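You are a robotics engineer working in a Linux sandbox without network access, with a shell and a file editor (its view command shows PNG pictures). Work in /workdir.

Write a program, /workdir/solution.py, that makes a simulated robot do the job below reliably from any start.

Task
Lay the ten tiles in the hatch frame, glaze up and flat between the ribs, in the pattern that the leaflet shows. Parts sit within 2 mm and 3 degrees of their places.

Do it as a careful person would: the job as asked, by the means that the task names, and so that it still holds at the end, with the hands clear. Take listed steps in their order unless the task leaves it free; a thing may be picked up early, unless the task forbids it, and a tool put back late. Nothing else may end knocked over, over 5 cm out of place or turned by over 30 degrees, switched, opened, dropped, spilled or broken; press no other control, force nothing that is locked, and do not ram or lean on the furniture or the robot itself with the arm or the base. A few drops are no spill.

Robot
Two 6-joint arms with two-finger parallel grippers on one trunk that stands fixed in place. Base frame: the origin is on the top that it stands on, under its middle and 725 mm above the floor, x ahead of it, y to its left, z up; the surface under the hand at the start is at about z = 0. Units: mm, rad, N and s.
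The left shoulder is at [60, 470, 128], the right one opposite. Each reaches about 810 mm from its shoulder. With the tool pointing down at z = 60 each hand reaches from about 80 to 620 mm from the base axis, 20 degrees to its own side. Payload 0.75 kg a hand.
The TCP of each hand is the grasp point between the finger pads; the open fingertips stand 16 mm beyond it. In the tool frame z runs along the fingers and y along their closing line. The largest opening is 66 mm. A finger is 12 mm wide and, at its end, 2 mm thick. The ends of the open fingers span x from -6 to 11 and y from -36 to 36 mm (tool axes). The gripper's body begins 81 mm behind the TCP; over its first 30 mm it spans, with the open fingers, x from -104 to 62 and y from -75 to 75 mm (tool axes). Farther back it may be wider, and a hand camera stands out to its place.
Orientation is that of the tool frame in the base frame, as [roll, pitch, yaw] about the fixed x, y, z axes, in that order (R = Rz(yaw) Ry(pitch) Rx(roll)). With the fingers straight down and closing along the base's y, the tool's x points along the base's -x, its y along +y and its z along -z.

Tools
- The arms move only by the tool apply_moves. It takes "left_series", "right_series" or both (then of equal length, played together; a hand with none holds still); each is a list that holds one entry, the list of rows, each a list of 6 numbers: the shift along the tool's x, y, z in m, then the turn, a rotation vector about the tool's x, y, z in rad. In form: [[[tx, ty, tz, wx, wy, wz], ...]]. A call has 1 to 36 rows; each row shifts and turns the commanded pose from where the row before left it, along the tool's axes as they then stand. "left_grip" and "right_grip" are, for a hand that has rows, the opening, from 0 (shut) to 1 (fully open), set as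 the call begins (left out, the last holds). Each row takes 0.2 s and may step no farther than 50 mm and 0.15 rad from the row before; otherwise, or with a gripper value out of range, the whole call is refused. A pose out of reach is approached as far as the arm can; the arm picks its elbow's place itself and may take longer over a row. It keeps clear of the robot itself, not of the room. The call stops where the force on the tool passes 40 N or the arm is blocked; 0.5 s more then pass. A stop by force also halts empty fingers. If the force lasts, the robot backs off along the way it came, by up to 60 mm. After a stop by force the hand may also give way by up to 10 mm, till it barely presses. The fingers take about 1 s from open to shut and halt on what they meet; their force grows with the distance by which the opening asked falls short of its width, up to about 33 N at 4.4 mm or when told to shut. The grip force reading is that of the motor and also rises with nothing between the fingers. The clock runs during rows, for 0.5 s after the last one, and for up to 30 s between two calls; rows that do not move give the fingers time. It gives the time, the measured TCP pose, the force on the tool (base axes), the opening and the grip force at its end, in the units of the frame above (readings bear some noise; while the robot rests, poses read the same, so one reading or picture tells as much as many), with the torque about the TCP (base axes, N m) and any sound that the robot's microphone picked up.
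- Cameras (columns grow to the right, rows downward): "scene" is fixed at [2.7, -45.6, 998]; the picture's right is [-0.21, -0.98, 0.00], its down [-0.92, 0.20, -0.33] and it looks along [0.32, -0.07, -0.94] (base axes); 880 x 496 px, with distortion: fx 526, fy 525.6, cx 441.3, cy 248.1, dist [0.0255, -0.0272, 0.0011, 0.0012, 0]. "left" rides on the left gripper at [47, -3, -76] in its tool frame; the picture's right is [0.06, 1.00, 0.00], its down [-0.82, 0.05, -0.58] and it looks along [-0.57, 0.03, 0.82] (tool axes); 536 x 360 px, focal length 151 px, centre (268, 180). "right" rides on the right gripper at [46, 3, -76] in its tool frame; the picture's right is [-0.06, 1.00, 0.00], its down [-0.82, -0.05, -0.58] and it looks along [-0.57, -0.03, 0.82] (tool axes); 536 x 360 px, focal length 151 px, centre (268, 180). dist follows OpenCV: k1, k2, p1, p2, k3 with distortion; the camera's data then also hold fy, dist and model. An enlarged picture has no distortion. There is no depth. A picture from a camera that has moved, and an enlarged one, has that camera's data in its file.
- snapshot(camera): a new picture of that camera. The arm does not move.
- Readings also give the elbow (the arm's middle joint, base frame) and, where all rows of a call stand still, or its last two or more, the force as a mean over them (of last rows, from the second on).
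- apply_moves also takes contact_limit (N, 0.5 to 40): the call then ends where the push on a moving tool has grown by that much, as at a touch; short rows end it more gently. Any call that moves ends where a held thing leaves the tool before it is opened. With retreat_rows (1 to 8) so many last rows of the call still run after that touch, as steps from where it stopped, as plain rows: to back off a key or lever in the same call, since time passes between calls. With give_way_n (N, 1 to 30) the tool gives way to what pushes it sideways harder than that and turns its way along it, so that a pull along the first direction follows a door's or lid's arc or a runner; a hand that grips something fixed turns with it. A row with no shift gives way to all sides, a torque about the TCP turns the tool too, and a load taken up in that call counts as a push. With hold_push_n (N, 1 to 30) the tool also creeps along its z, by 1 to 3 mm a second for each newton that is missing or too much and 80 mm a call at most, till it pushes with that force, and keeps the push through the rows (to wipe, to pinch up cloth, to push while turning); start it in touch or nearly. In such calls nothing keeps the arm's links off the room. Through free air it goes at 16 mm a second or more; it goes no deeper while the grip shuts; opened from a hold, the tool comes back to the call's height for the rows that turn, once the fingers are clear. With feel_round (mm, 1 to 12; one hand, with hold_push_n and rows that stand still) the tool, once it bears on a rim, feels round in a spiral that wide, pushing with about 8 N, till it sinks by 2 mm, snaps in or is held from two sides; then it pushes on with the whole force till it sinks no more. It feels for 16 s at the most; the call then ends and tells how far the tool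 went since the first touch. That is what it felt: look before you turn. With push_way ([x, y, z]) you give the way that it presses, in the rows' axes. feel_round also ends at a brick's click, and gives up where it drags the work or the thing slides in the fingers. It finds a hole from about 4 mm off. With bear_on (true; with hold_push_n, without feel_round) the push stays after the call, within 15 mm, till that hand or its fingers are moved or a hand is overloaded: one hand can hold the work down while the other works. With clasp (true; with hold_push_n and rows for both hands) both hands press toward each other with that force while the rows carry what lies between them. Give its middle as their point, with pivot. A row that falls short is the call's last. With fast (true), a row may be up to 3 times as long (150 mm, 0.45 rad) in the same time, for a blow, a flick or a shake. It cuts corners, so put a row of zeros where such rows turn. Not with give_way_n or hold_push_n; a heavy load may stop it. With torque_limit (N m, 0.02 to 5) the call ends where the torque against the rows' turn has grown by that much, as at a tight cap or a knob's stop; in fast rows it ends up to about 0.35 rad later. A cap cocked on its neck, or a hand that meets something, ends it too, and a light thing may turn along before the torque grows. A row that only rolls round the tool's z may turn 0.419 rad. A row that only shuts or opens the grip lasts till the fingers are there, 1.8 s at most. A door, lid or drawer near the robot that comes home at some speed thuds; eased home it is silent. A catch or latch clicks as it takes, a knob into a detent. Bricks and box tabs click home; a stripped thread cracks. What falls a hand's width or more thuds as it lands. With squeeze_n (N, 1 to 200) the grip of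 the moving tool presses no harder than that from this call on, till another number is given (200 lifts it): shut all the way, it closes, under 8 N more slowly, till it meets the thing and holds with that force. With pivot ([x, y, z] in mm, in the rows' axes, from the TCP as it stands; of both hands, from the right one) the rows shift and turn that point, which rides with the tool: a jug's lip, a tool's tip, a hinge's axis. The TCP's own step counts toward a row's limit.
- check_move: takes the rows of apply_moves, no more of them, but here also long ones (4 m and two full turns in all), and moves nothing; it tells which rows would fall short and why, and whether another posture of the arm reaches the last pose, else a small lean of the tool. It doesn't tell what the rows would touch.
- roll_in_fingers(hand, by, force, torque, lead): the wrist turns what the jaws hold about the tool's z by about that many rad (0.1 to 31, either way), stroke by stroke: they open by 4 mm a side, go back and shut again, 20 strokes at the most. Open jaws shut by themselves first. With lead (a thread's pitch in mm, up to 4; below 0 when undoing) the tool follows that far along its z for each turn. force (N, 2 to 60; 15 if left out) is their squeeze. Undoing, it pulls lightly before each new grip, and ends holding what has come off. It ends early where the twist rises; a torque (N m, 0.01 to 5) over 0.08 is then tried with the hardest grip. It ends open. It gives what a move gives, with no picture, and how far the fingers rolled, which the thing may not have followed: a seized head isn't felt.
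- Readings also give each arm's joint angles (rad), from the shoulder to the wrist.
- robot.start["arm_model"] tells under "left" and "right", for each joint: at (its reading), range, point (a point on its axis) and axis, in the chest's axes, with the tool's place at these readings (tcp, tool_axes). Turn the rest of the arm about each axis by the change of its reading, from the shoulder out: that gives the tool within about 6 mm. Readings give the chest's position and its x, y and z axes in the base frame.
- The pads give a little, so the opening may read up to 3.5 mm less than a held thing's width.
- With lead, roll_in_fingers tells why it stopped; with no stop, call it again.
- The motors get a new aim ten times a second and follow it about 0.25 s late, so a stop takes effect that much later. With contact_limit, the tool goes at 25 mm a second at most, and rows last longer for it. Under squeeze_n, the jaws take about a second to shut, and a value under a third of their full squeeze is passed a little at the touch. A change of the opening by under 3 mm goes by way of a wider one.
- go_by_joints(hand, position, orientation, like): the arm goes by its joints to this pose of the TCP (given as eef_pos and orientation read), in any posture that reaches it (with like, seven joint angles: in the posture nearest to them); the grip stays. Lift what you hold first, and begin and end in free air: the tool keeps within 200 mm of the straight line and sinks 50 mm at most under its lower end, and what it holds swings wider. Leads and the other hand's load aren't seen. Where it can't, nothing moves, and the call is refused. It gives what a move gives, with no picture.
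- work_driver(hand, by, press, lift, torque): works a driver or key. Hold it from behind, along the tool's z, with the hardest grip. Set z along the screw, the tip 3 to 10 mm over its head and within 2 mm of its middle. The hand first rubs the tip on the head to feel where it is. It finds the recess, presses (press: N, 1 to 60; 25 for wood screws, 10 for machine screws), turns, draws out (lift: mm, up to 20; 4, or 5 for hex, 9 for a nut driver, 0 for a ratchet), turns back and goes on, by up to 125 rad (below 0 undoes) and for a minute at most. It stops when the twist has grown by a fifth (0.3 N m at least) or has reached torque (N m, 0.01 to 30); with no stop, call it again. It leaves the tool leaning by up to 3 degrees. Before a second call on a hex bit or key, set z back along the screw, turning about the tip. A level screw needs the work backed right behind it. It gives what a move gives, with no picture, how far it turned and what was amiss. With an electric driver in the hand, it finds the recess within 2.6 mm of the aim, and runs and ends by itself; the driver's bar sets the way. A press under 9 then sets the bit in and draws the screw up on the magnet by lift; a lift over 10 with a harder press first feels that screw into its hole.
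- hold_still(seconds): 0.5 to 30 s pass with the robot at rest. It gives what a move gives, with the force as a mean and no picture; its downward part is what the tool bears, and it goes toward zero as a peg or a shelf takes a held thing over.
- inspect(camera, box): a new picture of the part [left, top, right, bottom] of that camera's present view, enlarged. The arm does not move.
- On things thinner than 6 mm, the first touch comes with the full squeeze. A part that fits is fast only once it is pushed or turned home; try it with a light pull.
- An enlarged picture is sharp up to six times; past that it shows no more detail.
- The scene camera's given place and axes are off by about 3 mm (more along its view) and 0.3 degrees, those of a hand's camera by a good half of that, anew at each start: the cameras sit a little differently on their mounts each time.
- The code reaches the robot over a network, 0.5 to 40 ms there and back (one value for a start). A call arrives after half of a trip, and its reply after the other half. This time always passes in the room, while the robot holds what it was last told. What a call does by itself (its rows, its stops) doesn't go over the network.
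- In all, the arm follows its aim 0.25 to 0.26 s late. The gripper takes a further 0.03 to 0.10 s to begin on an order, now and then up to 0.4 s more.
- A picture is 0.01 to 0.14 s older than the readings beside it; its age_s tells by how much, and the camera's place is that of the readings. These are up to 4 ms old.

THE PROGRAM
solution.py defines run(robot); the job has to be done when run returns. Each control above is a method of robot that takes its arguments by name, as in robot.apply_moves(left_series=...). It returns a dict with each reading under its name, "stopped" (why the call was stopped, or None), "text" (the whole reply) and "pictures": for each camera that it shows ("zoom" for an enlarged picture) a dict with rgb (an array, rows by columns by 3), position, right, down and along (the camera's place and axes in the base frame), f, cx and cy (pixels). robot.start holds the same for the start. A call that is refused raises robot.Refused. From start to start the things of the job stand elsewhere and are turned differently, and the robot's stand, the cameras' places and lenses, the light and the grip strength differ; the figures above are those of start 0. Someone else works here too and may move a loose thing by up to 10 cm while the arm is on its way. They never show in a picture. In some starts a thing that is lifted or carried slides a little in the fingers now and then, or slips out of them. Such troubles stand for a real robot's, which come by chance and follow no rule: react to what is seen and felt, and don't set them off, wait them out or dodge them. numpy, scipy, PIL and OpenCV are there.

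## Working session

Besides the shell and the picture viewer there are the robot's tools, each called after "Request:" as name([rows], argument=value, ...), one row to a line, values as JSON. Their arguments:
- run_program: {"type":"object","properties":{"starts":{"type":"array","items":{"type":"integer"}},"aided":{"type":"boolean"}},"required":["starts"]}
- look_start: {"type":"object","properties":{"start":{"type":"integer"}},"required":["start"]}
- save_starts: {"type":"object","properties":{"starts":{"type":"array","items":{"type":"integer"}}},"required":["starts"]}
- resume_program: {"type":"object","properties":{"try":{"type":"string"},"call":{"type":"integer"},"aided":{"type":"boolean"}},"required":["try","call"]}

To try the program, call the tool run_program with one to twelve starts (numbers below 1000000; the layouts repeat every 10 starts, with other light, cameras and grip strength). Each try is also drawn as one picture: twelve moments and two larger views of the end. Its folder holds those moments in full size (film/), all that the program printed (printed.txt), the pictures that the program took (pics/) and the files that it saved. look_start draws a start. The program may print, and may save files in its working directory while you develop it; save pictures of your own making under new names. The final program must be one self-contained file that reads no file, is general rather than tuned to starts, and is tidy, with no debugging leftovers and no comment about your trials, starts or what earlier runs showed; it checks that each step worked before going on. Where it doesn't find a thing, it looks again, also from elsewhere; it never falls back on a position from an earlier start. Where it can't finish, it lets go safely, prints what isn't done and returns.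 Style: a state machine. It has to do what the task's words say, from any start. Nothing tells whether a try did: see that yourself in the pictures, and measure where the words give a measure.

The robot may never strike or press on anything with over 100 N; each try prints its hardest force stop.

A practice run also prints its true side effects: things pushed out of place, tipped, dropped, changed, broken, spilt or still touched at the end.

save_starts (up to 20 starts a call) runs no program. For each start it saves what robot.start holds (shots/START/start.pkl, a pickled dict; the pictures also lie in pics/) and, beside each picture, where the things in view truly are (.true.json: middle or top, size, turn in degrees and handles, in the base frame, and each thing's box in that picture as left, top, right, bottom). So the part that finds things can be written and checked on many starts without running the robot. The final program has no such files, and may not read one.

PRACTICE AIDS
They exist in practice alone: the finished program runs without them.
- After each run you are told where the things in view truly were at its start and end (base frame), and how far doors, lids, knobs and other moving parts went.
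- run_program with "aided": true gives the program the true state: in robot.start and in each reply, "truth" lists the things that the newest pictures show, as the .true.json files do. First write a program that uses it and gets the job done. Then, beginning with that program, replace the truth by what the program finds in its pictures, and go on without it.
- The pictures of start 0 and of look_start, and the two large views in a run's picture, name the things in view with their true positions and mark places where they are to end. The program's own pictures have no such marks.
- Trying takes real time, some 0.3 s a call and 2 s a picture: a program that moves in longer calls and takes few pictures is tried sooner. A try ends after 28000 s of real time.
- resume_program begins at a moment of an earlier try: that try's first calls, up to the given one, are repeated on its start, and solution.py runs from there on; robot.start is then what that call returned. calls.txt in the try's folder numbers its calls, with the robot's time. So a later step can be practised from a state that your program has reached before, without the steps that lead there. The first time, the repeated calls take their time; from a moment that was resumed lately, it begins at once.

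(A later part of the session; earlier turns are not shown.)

```bash
cd /workdir; cat src/a_geom.py src/b_find.py
```

```text
"""Lays ten tiles in the hatch frame in the leaflet's pattern.

The scene camera tells roughly where things lie. Every grasp and every release is then aimed with
the hand's own camera, by fitting the known outlines of tile, frame and fingers to its pictures.
Units: mm, rad, s. Poses are 4 x 4 matrices; a twist is [shift, rotation vector].
"""
from collections import namedtuple
from copy import copy
from itertools import product

import cv2
import numpy as np
from scipy.ndimage import gaussian_filter1d, grey_opening, maximum_filter1d
from scipy.spatial.transform import Rotation

# ---------------------------------------------------------------- the job

# Tile and frame axes: origin under the middle, x along the long side, z up.
# The frame's y points to its orange tab.
THICK = 10.0
SIZES = {"yellow": (49, 49), "blue": (49, 49), "black": (49, 23), "red": (49, 23),
         "teal": (101, 49), "cream": (101, 49)}
ROUNDING = 1.45  # of a tile's top edges
BORDER = 5.05  # from a square tile's side to its white line
FLOOR, RIDGE, RIM = 8.4, 12.0, 13.4
CREST, WALL = 11.0, 11.7  # heights of a rib's light line, and of the top of the rim's inner wall
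INNER = (103.1, 77.1)
OUTER = (109.0, 83.0)
RIBS = [((-52, -26), (-52, 78)), ((0, -78), (0, 78)), ((52, -78), (52, 26)),
        ((26, -78), (26, -26)), ((-52, 26), (104, 26)), ((-104, -26), (52, -26)),
        ((-52, 52), (0, 52))]

# The places, in the leaflet's order.
Slot = namedtuple("Slot", "colour x y yaw")
QUARTER = np.pi / 2
SLOTS = [Slot("yellow", 26, 0, 0), Slot("blue", -26, 0, 0),
         Slot("black", -26, 65, 0), Slot("red", -26, 39, 0),
         Slot("red", 39, -52, QUARTER), Slot("black", 13, -52, QUARTER),
         Slot("teal", 52, 52, 0), Slot("teal", -52, -52, 0),
         Slot("cream", -78, 26, QUARTER), Slot("cream", 78, -26, QUARTER)]


# ---------------------------------------------------------------- poses

def turn(vector):
    return Rotation.from_rotvec(vector).as_matrix()


def turn_of(matrix):
    return Rotation.from_matrix(matrix).as_rotvec()


def pose(position=(0, 0, 0), rotation=np.eye(3)):
    T = np.eye(4)
    T[:3, :3], T[:3, 3] = rotation, position
    return T


def flat(x, y, yaw, z=0.0):
    return pose((x, y, z), turn((0, 0, yaw)))


def raised(T, height):
    return pose((0, 0, height)) @ T


def inverse(T):
    return pose(-T[:3, :3].T @ T[:3, 3], T[:3, :3].T)


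def twist(x):
    return pose(x[:3], turn(x[3:]))


def twist_of(T):
    return np.r_[T[:3, 3], turn_of(T[:3, :3])]


def adjoint(T):
    """Turns a twist in a thing's axes into one in those of a part that it carries at T."""
    R = T[:3, :3].T
    return np.block([[R, R @ np.cross(np.eye(3), T[:3, 3]).T], [0 * R, R]])


def carry(T, points):
    return np.asarray(points, float) @ T[:3, :3].T + T[:3, 3]


def yaw_of(T):
    return np.arctan2(T[1, 0], T[0, 0])


def wrapped(angle):
    return (angle + np.pi) % (2 * np.pi) - np.pi


def level(T, z=0.0):
    return flat(*T[:2, 3], yaw_of(T), z)


def apart(A, B):
    """Distance of two poses, seen from above."""
    return np.linalg.norm(A[:2, 3] - B[:2, 3])


def slot_pose(slot):
    return flat(slot.x, slot.y, slot.yaw, FLOOR)


def corners(half, z=0.0):
    return np.array([[a * half[0], b * half[1], z] for a, b in ((-1, -1), (1, -1), (1, 1), (-1, 1))])


def outline(half, z=0.0):
    points = corners(half, z)
    return list(zip(points, np.roll(points, -1, 0)))


def along(segments, step, inset=0.0):
    """Evenly spaced points on line segments, with the segments' directions."""
    points, ways = [], []
    for a, b in segments:
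        a, b = np.array(a, float), np.array(b, float)
        way = (b - a) / np.linalg.norm(b - a)
        a, b = a + inset * way, b - inset * way
        count = max(1, round(np.linalg.norm(b - a) / step))
        points += [a + (b - a) * (k + 0.5) / count for k in range(count)]
        ways += [way] * count
    return np.array(points), np.array(ways)


# ---------------------------------------------------------------- pictures

class Picture:
    """A picture with its lens. `hidden` marks the pixels that the fingers cover."""

    def __init__(self, data):
        self.rgb = np.asarray(data["rgb"], np.float32)
        self.f = np.array([data["f"], data.get("fy", data["f"])])
        self.centre = np.array([data["cx"], data["cy"]]) - 0.5
        self.dist = data.get("dist")
        u, _, vt = np.linalg.svd(np.array([data["right"], data["down"], data["along"]]).T)
        self.place = pose(data["position"], u @ vt)
        self.hidden = np.zeros(self.rgb.shape[:2], bool)

    def grey(self):
        """The colour of the light: that of the picture's least coloured parts."""
        light = (self.rgb[::5, ::5].reshape(-1, 3) / 255) ** 2.2
        light = light[(light.min(1) > 0.04) & (light.max(1) < 0.9)]
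        shares, grey = light / light.mean(1, keepdims=True), np.ones(3)
        for limit in (0.3, 0.15, 0.08):
            near = shares[np.abs(shares - grey).max(1) < limit]
            grey = np.median(near, 0) if len(near) else grey
        return grey

    def project(self, T, points):
        """Pixels of the points of a thing whose pose in the camera's axes is T."""
        X = carry(T, points)
        u = np.clip(X[..., :2] / np.maximum(X[..., 2:], 1.0), -8, 8)
        if self.dist is not None:
            k1, k2, p1, p2, k3 = self.dist
            x, y = u[..., 0], u[..., 1]
            r2 = x * x + y * y
            held = np.minimum(r2, 1.5)
            gain = 1 + held * (k1 + held * (k2 + held * k3))
            u = np.stack([x * gain + 2 * p1 * x * y + p2 * (r2 + 2 * x * x),
                          y * gain + 2 * p2 * x * y + p1 * (r2 + 2 * y * y)], -1)
        return u * self.f + self.centre

    def sample(self, pixels):
        """Colours at a 2-d array of pixels; NaN where nothing is seen."""
        image = np.where(self.hidden[..., None], np.float32(np.nan), self.rgb)
        return cv2.remap(image, pixels.astype(np.float32), None, cv2.INTER_LINEAR,
                         borderMode=cv2.BORDER_CONSTANT, borderValue=(np.nan,) * 3)


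# ---------------------------------------------------------------- finding things roughly

TABLE = (60, 630, -720, 720)  # the part of the table that is searched: x from, to, y from, to
# Hue, its allowance and the range of saturation, of the log colour against the table's grey.
HUES = {"teal": (179, 25, 0.2, 9), "blue": (116, 28, 0.1, 9), "red": (-13, 15, 0.22, 9),
        "yellow": (-75, 20, 0.19, 9), "cream": (-75, 30, 0.06, 0.26), "orange": (-45, 14, 0.4, 9)}


class Plan:
    """A picture redrawn as a map of the table, seen from straight above."""

    def __init__(self, picture, camera, area=TABLE, step=2.0, height=8.0):
        self.origin, self.step = np.array([area[0], area[2]]), step
        self.camera, self.height = camera, height
        x, y = np.meshgrid(np.arange(area[0], area[1], step), np.arange(area[2], area[3], step))
        points = np.dstack([x, y, np.full_like(x, height)])
        rgb = picture.sample(picture.project(inverse(camera), points))
        self.seen = np.isfinite(rgb[..., 0]) & (carry(inverse(camera), points)[..., 2] > 20)
        self.log = np.log(np.nan_to_num(rgb) + 2)
        known = self.log[self.seen]
        if len(known):
            bright = known.mean(1)
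            self.log -= np.median(known[bright >= np.percentile(bright, 35)], 0)
        smooth = cv2.GaussianBlur(self.log, (0, 0), 0.8)
        red, blue = smooth[..., 0] - smooth[..., 1], smooth[..., 2] - smooth[..., 1]
        self.hue, self.saturation = np.degrees(np.arctan2(blue, red)), np.hypot(red, blue)
        self.value = smooth.mean(2)

    def mask(self, colour):
        if colour == "black":
            return self.seen & (self.value < -0.55) & (self.saturation < 0.2)
        hue, allowance, low, high = HUES[colour]
        return (self.seen & (np.abs((self.hue - hue + 180) % 360 - 180) < allowance)
                & (self.saturation > low) & (self.saturation < high)
                & (self.value > (-0.05 if colour == "cream" else -1.2)))

    def at(self, layer, points):
        cells = np.round((points[:, :2] - self.origin) / self.step).astype(int)
        cells = np.clip(cells, 0, np.array(layer.shape[1::-1]) - 1)
        return layer[cells[:, 1], cells[:, 0]]

    def patches(self, colour):
        """Pose, size and fullness of the rectangles round the patches of one colour."""
        mask = self.mask(colour).astype(np.uint8)
        brush = np.ones((int(5 / self.step) | 1,) * 2, np.uint8)
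        if colour in ("blue", "yellow"):
            mask = cv2.morphologyEx(mask, cv2.MORPH_CLOSE, brush, iterations=2)
        mask = cv2.morphologyEx(mask, cv2.MORPH_OPEN, brush)
        for contour in cv2.findContours(mask, cv2.RETR_EXTERNAL, cv2.CHAIN_APPROX_SIMPLE)[0]:
            centre, size, angle = cv2.minAreaRect(contour)
            if min(size) * self.step > 6:
                yaw = np.radians(angle + (90 if size[0] < size[1] else 0))
                yield (flat(*(self.origin + self.step * np.array(centre)), yaw),
                       self.step * (np.sort(size)[::-1] + 1),
                       cv2.contourArea(contour) / (size[0] * size[1]))

    def tiles(self, colour, slack=1.0):
        """Poses of the tiles of one colour that are seen whole, the likeliest first."""
        size, found = np.array(SIZES[colour]), []
        for place, extent, fullness in self.patches(colour):
            excess, flank = extent - size - 2, 6 * apart(place, self.camera) / self.camera[2, 3]
            misfit = np.abs(excess - np.clip(excess, 0, flank)) / (5 + 0.09 * size) / slack
            if misfit.max() > 1 or fullness < 0.68:
                continue
            ring = carry(place, along(outline(extent / 2 + 7), 5)[0])
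            light = self.at(self.seen, ring) & (self.at(self.value, ring) > -0.5)
            if light.mean() > (0.8 if colour == "black" else 0.5):
                found.append((misfit.sum() + 4 * (2 - fullness - light.mean()), place))
        return [place for _, place in sorted(found, key=lambda entry: entry[0])]

    def share(self, colour, place):
        """How much of a tile at `place` would show its colour, of all that is seen of it."""
        points = carry(place, np.vstack([along(outline(np.array(SIZES[colour]) * k), 4)[0] for k in (0.2, 0.4)]))
        return self.at(self.mask(colour), points).sum() / max(8, self.at(self.seen, points).sum())

    def guesses(self, colour, known):
        """Poses at which a tile best covers what shows of its colour, apart from the `known` tiles.
        This also finds one that gleams, is cut off or lies against others."""
        def box(tile, place, margin):
            points = carry(place, corners(np.array(SIZES[tile]) / 2 + margin))[:, :2]
            return np.round(points / self.step).astype(np.int32)

        layer = np.where(self.seen, self.mask(colour), 0.3).astype(np.float32)
        for other, place in known:
            if other == colour:
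                cv2.fillConvexPoly(layer, box(other, pose((*-self.origin, 0)) @ place, 2), 0.2)
        reach, scores = int(70 / self.step), []
        yaws = np.arange(24) * np.pi / 24
        for yaw in yaws:
            inner, outer = (cv2.fillConvexPoly(np.zeros((2 * reach + 1,) * 2, np.float32),
                                               box(colour, flat(0, 0, yaw), margin) + reach, 1) for margin in (0, 9))
            scores.append(cv2.filter2D(layer, -1, inner / inner.sum() - (outer - inner) / (outer - inner).sum()))
        best, found = np.max(scores, 0), []
        while best.max() > 0.33 and len(found) < 3:
            row, column = np.unravel_index(best.argmax(), best.shape)
            yaw = yaws[np.argmax([score[row, column] for score in scores])]
            found.append(flat(*(self.origin + self.step * np.array([column, row])), yaw, self.height - THICK))
            cv2.circle(best, (int(column), int(row)), int(0.6 * SIZES[colour][0] / self.step), 0, -1)
        return found

    def frame(self):
        """The frame's pose, from its orange tab and the straight edges that go with it."""
        field = edge_field(self.log, ~self.seen, 0.7)
        points, ways = along(frame_lines(), 8)
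        shifts = np.mgrid[-15:16:3, -15:16:3].reshape(2, -1).T
        best, best_score = None, 0.3
        for tab, extent, _ in self.patches("orange"):
            if not 20 < extent[0] < 70 or extent[1] > 35:
                continue
            for yaw in np.radians(np.arange(0, 360, 2)):
                if abs(np.cos(yaw - yaw_of(tab))) < 0.8:
                    continue
                place = flat(*tab[:2, 3], yaw) @ pose((0, -OUTER[1] - 9, 0))
                spots = (carry(place, points)[:, :2] + shifts[:, None]).reshape(-1, 2)
                twice = 2 * (yaw + np.arctan2(ways[:, 1], ways[:, 0]))
                scores = -(self.at(field, spots).reshape(len(shifts), -1, 2)
                           * np.c_[np.cos(twice), np.sin(twice)]).sum(2).mean(1)
                if scores.max() > best_score:
                    best, best_score = pose((*shifts[scores.argmax()], 0)) @ place, scores.max()
        return best


def frame_lines():
    ribs = [((*a, RIDGE - 1.5), (*b, RIDGE - 1.5)) for a, b in RIBS]
    return ribs + outline(np.add(INNER, OUTER) / 2, RIM - 1)


def edge_field(log, hidden, blur):
    """For each pixel, the doubled direction across its edge, of length 0 (none) to 1 (clear)."""
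    smooth = cv2.GaussianBlur(log, (0, 0), blur)
    gx, gy = cv2.Sobel(smooth, cv2.CV_32F, 1, 0) / 8, cv2.Sobel(smooth, cv2.CV_32F, 0, 1) / 8
    xx, yy, xy = (gx * gx).mean(2), (gy * gy).mean(2), (gx * gy).mean(2)
    field = np.dstack([xx - yy, 2 * xy]) / (xx + yy + 0.012 ** 2)[..., None]
    field[cv2.dilate(hidden.astype(np.uint8), np.ones((5, 5))) > 0] = 0
    return cv2.GaussianBlur(field, (0, 0), 1.2)
```

```bash
cd /workdir; cat src/c_fit.py
```

```text
# ---------------------------------------------------------------- fitting outlines to pictures

# Points on a thing's edges, 1 mm apart, the edges' ways, their outward sides, weights and a detector.
Edges = namedtuple("Edges", "points ways sides weights detect")
# The pose in the camera's axes, its covariance, and how many points were seen and agree.
Fit = namedtuple("Fit", "pose spread seen agree")
STRIDE = 0.5  # px between the samples across an edge
PITCH = 6.0  # px between the places where an edge is crossed
SCATTER = 1.0  # px; more than one point's noise, since neighbouring points share their errors
UP = np.array([0.0, 0.0, 1.0])


def spread_of(shift, height, tilt, yaw):
    return np.diag(np.array([shift, shift, height, tilt, tilt, yaw], float) ** 2)


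def sound(fit, share, least):
    return fit.agree >= max(least, share * fit.seen)


def merit(fit):
    return fit.agree - 0.6 * fit.seen


def surprise(T, expected, spread):
    """The squared distance of a pose from the one expected, in units of its covariance."""
    error = twist_of(inverse(expected) @ T)
    return error @ np.linalg.solve(spread, error)


def slope_of(profiles):
    return gaussian_filter1d(profiles, 1.5, axis=1, order=1, truncate=3) / STRIDE


def light_of(rgb):
    return (rgb / 255) ** 2.2


def either_side(signal, scales):
    """The means of a signal over some 2 mm inside and outside of each sample."""
    inside, outside = np.zeros_like(signal), np.zeros_like(signal)
    for k, scale in enumerate(scales):
        near, far = (int(round(v)) for v in np.array([0.4, 2.2]) * max(scale, 1.5) / STRIDE)
        window = np.r_[np.zeros(far + near + 1), np.ones(far - near) / (far - near)]
        inside[k], outside[k] = (np.convolve(np.nan_to_num(signal[k]), w, "same") for w in (window, window[::-1]))
    return inside, outside


# A detector takes the colours across an edge and the px per mm. It gives a response that peaks
# at the edge, and a gate from 0 to 1 for how well the surroundings suit that edge.

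def brightening(profiles, _):
    return slope_of(np.log(profiles.mean(2) + 30)) / 0.07, 1.0


def shade_end(profiles, _):
    """The end of a dark wall. What is lighter than the ground before it counts as that ground."""
    log = np.log(profiles.mean(2) + 30)
    ground = np.nan_to_num(np.fmax.reduce(log[:, :log.shape[1] // 3], 1, keepdims=True), nan=9)
    return slope_of(np.minimum(log, ground + 0.08)) / 0.04, 1.0


def band_end(profiles, scales):
    """The end of a light band; thin lines don't count."""
    log = np.log(profiles.mean(2) + 30)
    bands = [grey_opening(np.nan_to_num(row), int(2.6 * scale / STRIDE) + 1) for row, scale in zip(log, scales)]
    return -slope_of(bands + 0 * log) / 0.07, 1.0


def light_line(profiles, scales):
    log = np.log(profiles.mean(2) + 30)
    widths = np.maximum(1.1, 0.6 * scales) / STRIDE
    return np.array([-gaussian_filter1d(row, width, order=2, truncate=3) * width ** 2 / 0.02
                     for row, width in zip(log, widths)]), 1.0


def black_end(profiles, scales):
    light = light_of(profiles).mean(2) + 0.006
    inside, outside = either_side(light, scales)
    gate = np.clip((outside / (inside + 1e-6) - 1.1) / 0.5, 0, 1)
    return slope_of(light) / np.nan_to_num(light).mean(1, keepdims=True).clip(0.01) / 0.08, gate


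def face_end(profiles, _):
    """The end of a smooth face, be it darker or, where it mirrors a lamp, lighter than what follows."""
    change = np.sqrt((slope_of(np.log(profiles + 25)) ** 2).mean(2))
    known = np.nan_to_num(change, nan=1)
    grain = 3 * np.percentile(known[:, :known.shape[1] // 2], 30) + 0.015
    before = np.roll(maximum_filter1d(known, 17, axis=1), 15, axis=1)
    return change / grain, np.clip(2 - before / grain, 0, 1)


def tint_end(glaze, grey):
    """A detector for the end of a glaze's tint, which neither shadows nor reflections change much."""
    def tint_of(rgb):
        light = light_of(rgb) / grey
        return light - light.mean(-1, keepdims=True)

    strength = np.linalg.norm(tint_of(glaze)) + 1e-4
    hue = tint_of(glaze) / strength

    def detect(profiles, scales):
        tint = tint_of(profiles) / strength
        off_hue = np.abs(tint @ np.cross(hue, np.ones(3) / np.sqrt(3)))
        signal = np.maximum(0, tint @ hue - np.maximum(0, 1.5 * off_hue - 0.2))
        inside, outside = either_side(signal, scales)
        return -slope_of(signal) / 0.06, np.clip(((inside - outside) / (inside + 0.05) - 0.25) / 0.35, 0, 1)
    return detect


def thinned(picture, T, edges):
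    """The edge points that are in the picture, evenly spaced there."""
    at = picture.project(T, edges.points)
    run = np.cumsum(np.linalg.norm(picture.project(T, edges.points + edges.ways) - at, axis=1))
    keep = (np.diff(run // PITCH, prepend=0) > 0) & (edges.weights > 0)
    keep &= ((at > 0) & (at < picture.hidden.shape[::-1])).all(1)
    return Edges(*(part[keep] for part in edges[:4]), edges.detect)


def cross_edges(picture, T, edges, reach):
    """Looks across each edge point. Gives the pixel shift per twist, and the candidates:
    for each its point's number, its offset in px and its strength."""
    at = picture.project(T, edges.points)
    tangent = picture.project(T, edges.points + edges.ways) - at
    tangent /= np.linalg.norm(tangent, axis=1)[:, None]
    normal = np.c_[-tangent[:, 1], tangent[:, 0]]
    scales = ((picture.project(T, edges.points + edges.sides) - at) * normal).sum(1)
    normal *= np.where(scales < 0, -1, 1)[:, None]
    steps = np.arange(-reach - 14, reach + 14.1, STRIDE)
    pixels = (at[:, None, None] + steps[:, None, None] * normal[:, None, None]
              + np.linspace(-0.6, 0.6, 7)[:, None] * PITCH * tangent[:, None, None])
    profiles = picture.sample(pixels.reshape(len(at), -1, 2)).reshape(len(at), -1, 7, 3).mean(2)
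    response, gate = edges.detect(profiles, np.clip(np.abs(scales), 0.3, 5))
    strength = np.nan_to_num(np.maximum(response, 0) / (1 + np.abs(response)) * gate)
    a, b, c = response[:, :-2], response[:, 1:-1], response[:, 2:]
    i, k = np.nonzero((b > a) & (b >= c) & (strength[:, 1:-1] > 0.15) & (np.abs(steps[1:-1]) <= reach))
    offsets = steps[k + 1] + STRIDE * 0.5 * (a - c)[i, k] / (a - 2 * b + c)[i, k]
    X = carry(T, edges.points)
    pull = np.c_[normal, -(normal * X[:, :2]).sum(1) / X[:, 2]] * picture.f[0] / X[:, 2:] @ T[:3, :3]
    seen = np.isfinite(response[:, len(steps) // 2])
    return np.c_[pull, np.cross(edges.points, pull)], i, offsets, strength[i, k + 1], seen


def fit_outline(picture, start, spread, edges_at, reaches):
    """The pose near `start` (covariance `spread`) at which the most edge points agree with the
    picture. edges_at(T) lists the edges to be seen at the pose T."""
    root, T, rng = np.linalg.cholesky(spread), start, np.random.default_rng(0)
    for reach in reaches:
        rows, offsets, strengths, worths, owners, seen = [], [], [], [], [], 0
        for edges in edges_at(T):
            edges = thinned(picture, T, edges)
            if len(edges.points):
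                J, i, offset, strength, visible = cross_edges(picture, T, edges, reach)
                rows.append(J[i] @ root)
                offsets.append(offset)
                strengths.append(strength)
                worths.append(edges.weights[i])
                owners.append(i + 10000 * len(rows))
                seen += edges.weights[visible].sum()
        if sum(map(len, rows)) < 6:
            return Fit(start, spread, seen, 0)
        A, d, w, worths, owners = map(np.concatenate, (rows, offsets, strengths, worths, owners))
        prior = np.linalg.solve(root, twist_of(inverse(T) @ start))
        d, w = d - A @ prior, w * worths

        def score(X, width):
            return np.exp(-0.5 * ((X @ A.T - d) / width) ** 2) @ w - 0.5 * (X ** 2).sum(1)

        picks = rng.choice(len(d), (1500 if reach > 4 else 50, 7), p=w ** 2 / (w ** 2).sum())
        B = A[picks].transpose(0, 2, 1)
        X = np.linalg.solve(B @ A[picks] + 0.25 * np.eye(6), B @ d[picks][..., None])[..., 0]
        X = np.vstack([-prior, X[np.argsort(-score(X, 1.2))[:25]]])
        for width in (1.5, 1.2, 1.0, 0.8, 0.8, 0.8):
            trust = w * np.exp(-0.5 * ((X @ A.T - d) / width) ** 2) / SCATTER ** 2
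            H = (A.T * trust[:, None]) @ A + np.eye(6)
            X = np.linalg.solve(H, ((trust * d) @ A)[..., None])[..., 0]
        best = score(X, 0.8).argmax()
        T = T @ twist(root @ (X[best] + prior))
    close = np.abs(A @ X[best] - d) < 1.2
    agree = sum(dict(zip(owners[close], worths[close])).values())
    return Fit(T, root @ np.linalg.inv(H[best]) @ root.T, seen, agree)


def box_points(colour, margin=0.0):
    half = np.array(SIZES[colour]) / 2 + margin
    return np.vstack([corners(half), corners(half, THICK)])


def cover(picture, tiles, margin):
    """A mask of what some tiles hide, given as (colour, pose in the camera's axes)."""
    mask = np.zeros(picture.hidden.shape, np.uint8)
    for colour, T in tiles:
        pixels = picture.project(T, box_points(colour, margin))
        cv2.fillConvexPoly(mask, cv2.convexHull(np.round(pixels).astype(np.int32)), 1)
    return mask > 0


def glaze_of(picture, T, colour):
    """The colour that the picture shows on a tile at the pose T; None if too little is seen."""
    half = np.array(SIZES[colour]) / 2 - 2.5
    x, y = np.meshgrid(np.linspace(-half[0], half[0], 24), np.linspace(-half[1], half[1], 14))
    rgb = picture.sample(picture.project(T, np.dstack([x, y, 0 * x + THICK]))).reshape(-1, 3)
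    rgb = rgb[np.isfinite(rgb[:, 0])]
    return np.median(rgb, 0) if len(rgb) > 25 else None


def edges_of(segments, eye, inset):
    """Points on level edges, their ways, outward sides, and the slant at which `eye` sees them:
    above zero it looks over the edge from inside."""
    points, ways = along(segments, 1.0, inset)
    sides = np.cross(ways, UP)
    return points, ways, sides, ((points - eye) * sides).sum(1) / (eye[2] - points[:, 2])


def tile_edges(picture, T, colour, near=0.15):
    """A tile's rounded top edge, and the white border of a square one. The sides that face the
    camera are less sharp, and have the weight `near`."""
    glaze, eye, half = glaze_of(picture, T, colour), inverse(T)[:3, 3], np.array(SIZES[colour]) / 2
    if glaze is None:
        return []
    points, ways, sides, slant = edges_of(outline(half, THICK), eye, 2.5)
    inward = 0.08 + ROUNDING * (1 + slant - np.hypot(1, slant)) * np.where(slant > 0, 1, 0.5)
    far = slant > -0.06

    def group(inward, weights, detect):
        return Edges(points - inward[:, None] * sides, ways, sides, weights, detect)

    if colour == "black":
        inside, outside = picture.sample(picture.project(T, [points - 3 * sides, points + 2 * sides])).mean(2)
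        dark = far & ~(inside > outside)
        return [group(inward + 0.07, 0.6 * dark, black_end),
                group(np.where(dark, inward + 0.27, ROUNDING - 0.1), np.where(far, 1 - 0.6 * dark, 2 * near), face_end)]
    groups = [group(inward, np.where(far, 1, near), tint_end(glaze, picture.grey()))]
    if half[0] == half[1]:
        points, ways, sides, _ = edges_of(outline(half - BORDER, THICK), eye, 2.5)
        groups.append(Edges(points, ways, sides, np.ones(len(points)), light_line))
    return groups


def fit_tile(picture, colour, start, spread, reaches=(14, 4, 3)):
    return fit_outline(picture, start, spread, lambda T: tile_edges(picture, T, colour), reaches)


def frame_edges(picture, T, laid):
    """Ribs, rim and the tiles `laid`, given as (colour, pose in the frame)."""
    eye = inverse(T)[:3, 3]
    covered = cover(picture, [(colour, T @ place) for colour, place in laid], 1.0)

    def clear(points, ways, sides, weights, detect):
        u = np.clip(np.round(picture.project(T, points)).astype(int), 0, np.array(covered.shape[::-1]) - 1)
        return Edges(points, ways, sides, weights * ~covered[u[:, 1], u[:, 0]], detect)

    points, ways, sides, slant = edges_of([((*a, CREST), (*b, CREST)) for a, b in RIBS], eye, 0)
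    between_crossings = np.abs((points * ways).sum(1) % 26 - 13) < 10
    groups = [clear(points, ways, sides, 1.0 * between_crossings, light_line)]
    points, ways, sides, slant = edges_of(outline(INNER, WALL), eye, 4)
    groups.append(clear(points, ways, sides, np.clip(slant / 0.2, 0, 1), shade_end))
    points, ways, sides, slant = edges_of(outline(OUTER, RIM), eye, 4)
    groups.append(clear(points, ways, sides, np.full(len(points), 0.3), band_end))
    for colour, place in laid:
        R = place[:3, :3].T
        groups += [Edges(carry(place, e.points), e.ways @ R, e.sides @ R, 0.3 * e.weights, e.detect)
                   for e in tile_edges(picture, T @ place, colour, near=0)]
    return groups


def fit_frame(picture, start, spread, laid=(), reaches=(14, 5, 3)):
    return fit_outline(picture, start, spread, lambda T: frame_edges(picture, T, laid), reaches)


def sweep_frame(picture, start, spread, seed):
    """Searches widely for the pose at which the frame's lines run along edges of the picture."""
    field = edge_field(np.log(picture.rgb + 10), picture.hidden, 1.0)
    points, ways = along(frame_lines(), 9)
    rng, mean = np.random.default_rng(seed), np.zeros(6)
    for blur, count in zip((14, 11, 8, 6, 5, 4, 3, 2, 1.5), (5000, *[1200] * 8)):
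        draws = rng.multivariate_normal(mean, spread, count)
        R = (start[:3, :3] @ turn(draws[:, 3:])).transpose(0, 2, 1)
        X, E = points @ R + carry(start, draws[:, :3])[:, None], ways @ R
        u = X[..., :2] / np.maximum(X[..., 2:], 1.0)
        t = E[..., :2] - u * E[..., 2:]
        g = cv2.remap(cv2.GaussianBlur(field, (0, 0), blur),
                      (u * picture.f + picture.centre).astype(np.float32), None, cv2.INTER_LINEAR)
        scores = -((g[..., 0] * (t[..., 0] ** 2 - t[..., 1] ** 2) + g[..., 1] * 2 * t[..., 0] * t[..., 1])
                   / (t ** 2).sum(-1)).sum(1)
        best = draws[np.argsort(-scores)[:40]]
        mean = best[:6].mean(0)
        spread = 1.2 * (best - mean).T @ (best - mean) / len(best)
    return start @ twist(mean)


# ---------------------------------------------------------------- the fingers in the picture

# A hand's axes: origin between the fingertips, x to the camera's side, y along the closing line,
# z up the fingers.
HAND = pose((2.3, 0, 16), np.diag([1.0, -1.0, -1.0]))  # in the tool's axes


def finger_line(gap, side):
    """A finger's outline in the hand's axes: knuckle, back, tip, inner edge and root."""
    points = np.array([[21, 55, 60], [21, 20, 57], [13, 20, 40], [5, 1.8, 0], [5, 0, 0],
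                       [-5, 0, 0], [-23.5, 5.5, 50], [-60, 0, 80], [-60, 300, 80], [5, 300, 70]])
    return (points + [0, gap / 2, 0]) * [1, side, 1]


def hide_fingers(picture, mount, gap):
    mask = np.zeros(picture.hidden.shape, np.uint8)
    for side in (-1, 1):
        pixels = picture.project(inverse(mount), finger_line(gap, side))
        cv2.fillPoly(mask, [np.round(pixels).astype(np.int32)], 1)
    picture.hidden = cv2.dilate(mask, np.ones((5, 5))) > 0


def fit_fingers(picture, mount, gap):
    """The hand's pose in the camera's axes, from the outline of its fingertips."""
    groups = []
    for side in (-1, 1):
        back, outer, a, b, inner = finger_line(gap, side)[2:7]
        for segment, weight in (((outer + 0.4 * (back - outer), outer), 0.5), ((a, b), 1),
                                ((b, b + 0.5 * (inner - b)), 0.5)):
            points, ways = along([segment], 1.0, inset=1.5)
            sides = side * np.cross(ways, points - mount[:3, 3])
            sides /= np.linalg.norm(sides, axis=1)[:, None]
            groups.append(Edges(points, ways, sides, np.full(len(points), weight), brightening))
    return fit_outline(picture, inverse(mount), spread_of(3, 3, 0.003, 0.003), lambda T: groups, (45, 8, 3))
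```

```bash
cd /workdir; cat src/d_arm.py
```

```text
# ---------------------------------------------------------------- the arms

JOINTS = [0, 1, 3, 4, 5, 6]  # of the seven angles that are read, these move
OPEN = 66.0
WRIST = (0, 0, 216)  # in the hand's axes
REACH = 601.0  # of the wrist from the shoulder, with the elbow still a little bent
EASY_REACH = 580.0
NEAREST = 195.0  # to its own base that a hand travels
TRAVEL = 45.0  # height of the fingertips on the way
CLOSE_VIEW = [103, 0, 433, 222]  # the part of a hand's picture that shows the work
TIP_VIEW = [198, 110, 338, 204]


class Chain:
    """An arm's geometry as the robot gives it, from the joints to the hand."""

    def __init__(self, start, name):
        model, chest = start["arm_model"][name], np.array(start["chest position"], float)
        self.at = np.array(model["at"])[JOINTS]
        self.points = np.array(model["point"])[JOINTS] + chest
        self.axes = np.array(model["axis"], float)[JOINTS]
        self.axes /= np.linalg.norm(self.axes, axis=1)[:, None]
        self.limits = np.array(model["range"])[JOINTS]
        u, _, vt = np.linalg.svd(np.array(model["tool_axes"]).T)
        self.hand = pose(np.array(model["tcp"]) + chest, u @ vt) @ HAND

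    def forward(self, q):
        """The hand's pose, and where each joint's axis lies and points."""
        T, points, axes = np.eye(4), [], []
        for point, axis, R in zip(self.points, self.axes, turn(self.axes * (q - self.at)[:, None])):
            points.append(carry(T, point))
            axes.append(T[:3, :3] @ axis)
            T = T @ pose(point - R @ point, R)
        return T @ self.hand, np.array(points), np.array(axes)

    def jacobian(self, q, point=None):
        """Shift of a point that rides with the hand, and the hand's turn, for each joint."""
        T, points, axes = self.forward(q)
        point = T[:3, 3] if point is None else point
        return T, np.vstack([np.cross(axes, point - points).T, axes.T])

    def solve(self, target, q):
        """The joint angles near q for a pose of the hand; None if there are none."""
        weights = np.array([1, 1, 1, 300, 300, 300])
        for _ in range(40):
            T, J = self.jacobian(q)
            error = weights * np.r_[target[:3, 3] - T[:3, 3], turn_of(target[:3, :3] @ T[:3, :3].T)]
            if np.abs(error).max() < 0.005:
                return q
            J *= weights[:, None]
            step = np.linalg.solve(J.T @ J + 4 * np.eye(6), J.T @ error)
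            q = q + step * min(1, 0.5 / np.abs(step).max())
        return None

    def posture(self, target, q):
        """Joint angles for any pose of the hand that points about downward, or None."""
        def bearing(T):
            return np.arctan2(*(T[:2, 3] - self.points[0, :2])[::-1])

        if np.linalg.norm(carry(target, WRIST) - self.points[1]) > REACH:
            return None
        now, q = self.forward(q)[0], q.copy()
        swing = wrapped(bearing(target) - bearing(now))
        q[0] += np.sign(self.axes[0, 2]) * swing
        q[5] += np.sign(self.axes[5, 2]) * (yaw_of(target) - yaw_of(now) - swing)
        q = self.solve(target, q)
        return None if q is None else wrapped(q)

    def load(self, q):
        """A measure of the torque that the arm's weight puts on each joint."""
        T, points, axes = self.forward(q)
        masses = [((points[1] + points[2]) / 2, 2), ((points[2] + points[4]) / 2, 3),
                  (0.65 * points[4] + 0.35 * T[:3, 3], 6)]
        return np.array([sum(np.cross(UP, at - points[j]) @ axes[j] for at, reach in masses if j < reach)
                         for j in range(6)]) / 1000


class Calibration:
    """How the true joint angles differ from those read: an offset each and a bend under load.
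    A Kalman filter learns both from the things that the hand's camera sees on the table."""

    def __init__(self, chain):
        self.chain = chain
        self.state = np.zeros(12)
        self.spread = np.diag(np.r_[0.02, 0.02, 0.03, 0.04, 0.05, 0.04, 0, 0.02, 0.04, 0.05, 0.05, 0] ** 2)

    def true(self, q):
        return q + self.state[:6] + self.state[6:] * self.chain.load(q)

    def read(self, true):
        q = true - self.state[:6]
        for _ in range(2):
            q = q + true - self.true(q)
        return q

    def hand(self, q):
        return self.chain.forward(self.true(q))[0]

    def effect(self, q, place):
        """How a thing seen at `place` seems to move, in its own axes, with each state."""
        J = np.kron(np.eye(2), place[:3, :3].T) @ self.chain.jacobian(self.true(q), place[:3, 3])[1]
        return np.hstack([J, J * self.chain.load(q)])

    def doubt(self, q, place):
        J = self.effect(q, place)
        return J @ self.spread @ J.T + spread_of(1.0, 0.8, 0.008, 0.008)

    def learn(self, q, in_hand, place, spread):
        """A thing that lies at `place` was seen at `in_hand`, both together within `spread`."""
        self.spread = self.spread + np.diag(np.r_[np.full(6, 0.001), np.zeros(6)] ** 2)
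        before, noise = self.state, spread + spread_of(0.7, 0.5, 0.005, 0.005)
        for _ in range(2):
            seen = self.hand(q) @ in_hand
            J = self.effect(q, seen)
            error = twist_of(inverse(seen) @ place) + J @ (self.state - before)
            S = J @ self.spread @ J.T + noise
            S = S + noise * max(0, error @ np.linalg.solve(S, error) / 8 - 1)
            gain = self.spread @ J.T @ np.linalg.inv(S)
            self.state = before + gain @ error
        self.spread = self.spread - gain @ J @ self.spread


class Friction:
    """How far each joint comes to rest from its command. A Kalman filter learns it move by move.

    Its state is, in groups of six: the error of the commanded pose as it is kept here; each joint's
    sag under load; its dead band; the band's growth with load; its overshoot after a long way;
    and a remainder that holds only nearby."""

    NOISE = np.radians([0.1, 0.18, 0.25, 0.1, 0.14, 0.14])
    NEARBY = np.radians(0.15)

    def __init__(self, chain):
        self.chain, self.pivot = chain, None
        self.state = np.radians([[0] * 6, [0, 1.45, 0.9, 0, 0, 0], [0.16, 0.57, 0.55, 0.13, 0.15, 0.12],
                                 [0, 0.66, 0, 0, 0, 0], [0, 0.07, 0.15, 0, 0, 0], [0] * 6]).ravel()
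        self.spread = np.diag(np.radians([[0] * 6, [0, 0.2, 0.5, 0, 0, 0], [0.04, 0.15, 0.1, 0.04, 0.04, 0.04],
                                          [0, 0.2, 0, 0, 0, 0], [0.05, 0.1, 0.1, 0.05, 0.05, 0.05],
                                          [0.15] * 6]).ravel() ** 2)

    def terms(self, q, change):
        load, way = self.chain.load(q), np.clip(change / np.radians(0.02), -1, 1)
        parts = (load, -way, -way * np.abs(load), np.tanh(change / 0.1), np.ones(6))
        return np.hstack([np.diag(part) for part in parts])

    def command(self, q, change=np.zeros(6)):
        """The command that ends a change of the joints at q; without a change, that keeps them there."""
        return q - self.terms(q, change) @ self.state[6:]

    def doubt_command(self, hand, shift):
        self.pivot = hand[:3, 3]
        self.spread[:6], self.spread[:, :6] = 0, 0
        self.spread[:6, :6] = spread_of(shift, shift, 0.003 * shift, 0.003 * shift)

    def learn(self, start, q, end):
        """A move from `start` to q ended at `end`. Gives the correction of the commanded pose."""
        change, miss = q - start, end - q
        kept = np.r_[np.ones(30), np.full(6, np.exp(-np.abs(change).max() / 0.7 - 0.03))]
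        self.state = self.state * kept
        self.spread = self.spread * np.outer(kept, kept) + np.diag(1 - kept ** 2) * self.NEARBY ** 2
        moved = (end - start) * np.sign(change) > np.radians(0.03)
        used = (np.abs(change) > np.radians(0.02)) & (moved | (miss * change < 0))
        H = np.hstack([np.linalg.pinv(self.chain.jacobian(q, self.pivot)[1]), self.terms(q, change)])[used]
        S = H @ self.spread @ H.T + np.diag(self.NOISE[used] ** 2)
        S += np.diag(np.maximum(0, miss[used] ** 2 / 6 - np.diag(S)))
        gain = self.spread @ H.T @ np.linalg.inv(S)
        self.state, self.spread = self.state + gain @ miss[used], self.spread - gain @ H @ self.spread
        correction = pose(self.pivot) @ twist(self.state[:6]) @ pose(-self.pivot)
        self.state[:6] = 0
        return correction


class Halted(Exception):
    """The robot ended a move early."""


class Arm:
    """Moves one hand to poses in the base frame, and takes its pictures.

    The joints stick: each trails its command by a band of friction. A move therefore aims that
    far past its end and then relaxes to the middle of the band, where the joint stays put."""

    def __init__(self, robot, name):
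        self.robot, self.name = robot, name
        self.chain = Chain(robot.start, name)
        self.calibration, self.friction = Calibration(self.chain), Friction(self.chain)
        self.shoulder = pose(self.chain.points[1])
        self.note(robot.start)
        self.command = self.chain.forward(self.friction.command(self.q))[0]
        self.friction.doubt_command(self.command, 3.0)
        self.lens = Picture(robot.start["pictures"][name])
        self.mount = inverse(self.hand()) @ self.lens.place
        self.knows_fingers = False

    def note(self, reply):
        tool = pose(reply[self.name + "_eef_pos"],
                    Rotation.from_euler("xyz", reply[self.name + "_orientation"]).as_matrix())
        rough = np.array(reply[self.name + "_joint angles"])[JOINTS]
        exact = self.chain.solve(tool @ HAND, rough)
        self.q = rough if exact is None else exact
        self.gap = reply[self.name + "_finger_gap"]

    def hand(self):
        return self.calibration.hand(self.q)

    def camera(self):
        return self.hand() @ self.mount

    def look(self, box=CLOSE_VIEW):
        if box is None:
            picture = Picture(self.robot.snapshot(camera=self.name)["pictures"][self.name])
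        else:
            picture = Picture(self.robot.inspect(camera=self.name, box=box)["pictures"]["zoom"])
        hide_fingers(picture, self.mount, self.gap)
        return picture

    def look_toward(self, point, points):
        """A close view that lies as far toward a point as it can while it still holds some others."""
        wanted, *kept = self.lens.project(inverse(self.camera()), [point, *points])[:, 0]
        width = CLOSE_VIEW[2] - CLOSE_VIEW[0]
        left = np.clip(wanted - width / 2, max(kept) + 12 - width, min(kept) - 12)
        left = int(np.clip(left, 0, self.lens.rgb.shape[1] - width))
        return self.look([left, CLOSE_VIEW[1], left + width, CLOSE_VIEW[3]])

    def find_fingers(self):
        """Measures where the camera truly sits, from the open fingertips in its picture."""
        if self.knows_fingers or self.gap < OPEN - 2:
            return
        picture = self.look(TIP_VIEW)
        picture.hidden[:] = False
        fit = fit_fingers(picture, self.mount, OPEN)
        if sound(fit, 0.88, 30):
            self.mount, self.knows_fingers = inverse(fit.pose), True

    def joints(self, target, margin=0.03):
        """The readings at which the hand is at `target`, or None if it can't get there."""
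        true = self.chain.posture(target, self.calibration.true(self.q))
        if true is None:
            return None
        q = self.calibration.read(true)
        inside = (q > self.chain.limits[:, 0] + margin) & (q < self.chain.limits[:, 1] - margin)
        return q if inside.all() else None

    def play(self, poses, opening=None):
        """Commands the hand, as the readings know it, through some poses."""
        rows = []
        for target in poses:
            step = twist_of(inverse(self.command @ inverse(HAND)) @ target @ inverse(HAND))
            count = int(max(np.linalg.norm(step[:3]) / 49, np.linalg.norm(step[3:]) / 0.148)) + 1
            for k in range(count):
                shift = turn(-step[3:] * k / count) @ step[:3] / count
                rows.append([*map(float, shift / 1000), *map(float, step[3:] / count)])
            self.command = target
        grip = {} if opening is None else {self.name + "_grip": float(np.clip(opening / OPEN, 0, 1))}
        for part in np.array_split(np.array(rows), (len(rows) + 35) // 36):
            reply = self.robot.apply_moves(**{self.name + "_series": [part.tolist()]}, **grip)
            self.note(reply)
            if reply["stopped"] or "out of reach" in reply["text"]:
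                self.halt(reply["stopped"] or "a pose was out of reach")

    def halt(self, reason):
        """After a move that was cut short, the robot counts its rows from where the hand is."""
        self.command = self.chain.forward(self.q)[0]
        self.friction.doubt_command(self.command, 7.0)
        raise Halted(reason)

    def grip(self, opening):
        self.play([self.command] * (2 + int(abs(opening - self.gap) / 12)), opening)

    def way_to(self, q, speed):
        """Commands that lead to the readings q in a straight line that keeps off the arm's own base."""
        change = q - self.q
        ends = [self.chain.forward(k)[0] for k in (self.q, q)]
        length = np.linalg.norm(ends[1][:3, 3] - ends[0][:3, 3])
        count = int(max(length / speed, np.abs(change).max() / 0.55) * 1.25 / 0.2) + 1
        least = min(250, *(apart(end, self.shoulder) for end in ends))
        poses = []
        for share in np.sin(np.arange(1, count + 1) / count * np.pi / 2) ** 1.5:
            between = self.q + share * change
            position = ends[0][:3, 3] + share * (ends[1][:3, 3] - ends[0][:3, 3])
            outward = position[:2] - self.shoulder[:2, 3]
            position[:2] += outward * max(0, least / np.linalg.norm(outward) - 1)
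            aim = self.chain.forward(self.friction.command(between, change))[0]
            aim[:3, 3] += position - self.chain.forward(between)[0][:3, 3]
            poses.append(aim)
        return poses + poses[-1:]

    def drive(self, q, speed=170.0, opening=None, touching=False):
        start = self.q
        self.play(self.way_to(q, speed) + [self.chain.forward(self.friction.command(q))[0]], opening)
        if np.linalg.norm((self.chain.forward(self.q)[0] - self.chain.forward(q)[0])[:3, 3]) > 28:
            self.friction = Friction(self.chain)
            self.halt("the hand ended far from its aim")
        if not touching:
            self.command = self.friction.learn(start, q, self.q) @ self.command

    def aim(self, target):
        q = self.joints(target)
        if q is None:
            raise Halted("out of reach")
        return q

    def go(self, target, speed=170.0, opening=None, touching=False):
        self.drive(self.aim(target), speed, opening, touching)

    def rub(self, target, strokes):
        """Presses on the way to `target` and swings the wrist, which draws the fingertips about."""
        q = self.aim(target)
        pressing = self.friction.command(q, q - self.q)
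        J = self.chain.jacobian(self.calibration.true(q))[1][:2, 3:5]
        swings = [np.r_[0, 0, 0, np.linalg.solve(J, stroke), 0] for stroke in strokes]
        self.play(self.way_to(q, 20) + [self.chain.forward(pressing + swing)[0] for swing in swings])

    def error(self, target):
        hand = self.hand()
        return np.r_[target[:3, 3] - hand[:3, 3], turn_of(target[:3, :3] @ hand[:3, :3].T)]

    def is_at(self, target, shift, height, tilt, yaw):
        return (np.abs(self.error(target)) < [shift, shift, height, tilt, tilt, yaw]).all()

    def settle(self, target, shift, height, tilt=0.015, yaw=0.005, tries=8):
        """Corrects toward the given bounds of `target`; False if something holds the hand up.
        The wrist has the least friction, so the big joints move only where they must."""
        bounds = np.array([shift, shift, height, tilt, tilt, yaw])
        friction, first = copy(self.friction), self.error(target) / bounds
        for moves in range(tries):
            error = self.error(target) / bounds
            if np.abs(error).max() < 1:
                break
            if moves >= 2 and first[2] < -1 and error[2] < min(-1, 0.75 * first[2]):
                self.friction = friction
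                return False
            J = self.chain.jacobian(self.calibration.true(self.q))[1] / bounds[:, None]
            weights = np.array([5, 5, 2, 1, 1, 5])
            for big in ([], [0], [1], [2], [0, 1], [0, 2], [1, 2], [0, 1, 2]):
                moving, change = big + [3, 4, 5], np.zeros(6)
                change[moving] = np.linalg.lstsq(weights[:, None] * J[:, moving], weights * error, None)[0]
                if np.abs(error - J @ change).max() < 0.8:
                    break
            self.drive(self.q + np.clip(change, -0.1, 0.1), 40)
        return True

    def rise(self, height, leeway=4.0):
        """Lifts the fingertips to a height, drawing in where the arm is too short for that."""
        hand = self.hand()
        if hand[2, 3] < height - leeway:
            self.go(self.within_reach(raised(hand, height - hand[2, 3])), 120)

    def within_reach(self, target):
        target = target.copy()
        wrist = carry(target, WRIST) - self.shoulder[:3, 3]
        allowed = np.sqrt((REACH - 3) ** 2 - wrist[2] ** 2)
        target[:2, 3] -= wrist[:2] * max(0, 1 - allowed / np.linalg.norm(wrist[:2]))
        return target

    def off_base(self, target):
        outward = np.r_[target[:2, 3] - self.shoulder[:2, 3], 0]
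        return pose(outward * max(0, NEAREST / np.linalg.norm(outward) - 1)) @ target

    def leaning(self, target):
        """The pose, leant a little about the fingertips where that spares the arm a full stretch."""
        wrist = carry(target, WRIST) - self.shoulder[:3, 3]
        angle = np.clip((np.linalg.norm(wrist) - EASY_REACH) / WRIST[2], 0, 0.07)
        axis = np.cross(wrist, UP) / np.linalg.norm(wrist[:2])
        return pose(target[:3, 3], turn(angle * axis) @ target[:3, :3])

    def travel(self, target, opening=None):
        """Goes to `target` over everything that lies on the table."""
        unsure = 2.5 * np.sqrt(self.calibration.doubt(self.q, flat(*target[:2, 3], 0))[2, 2])
        clear = TRAVEL + unsure
        if apart(self.hand(), target) > 25:
            self.rise(clear, 8)
        if apart(self.hand(), self.shoulder) < NEAREST - 10:
            self.go(self.off_base(self.hand()), 120)
        self.go(self.off_base(self.within_reach(raised(target, max(0, clear - target[2, 3])))), opening=opening)
```

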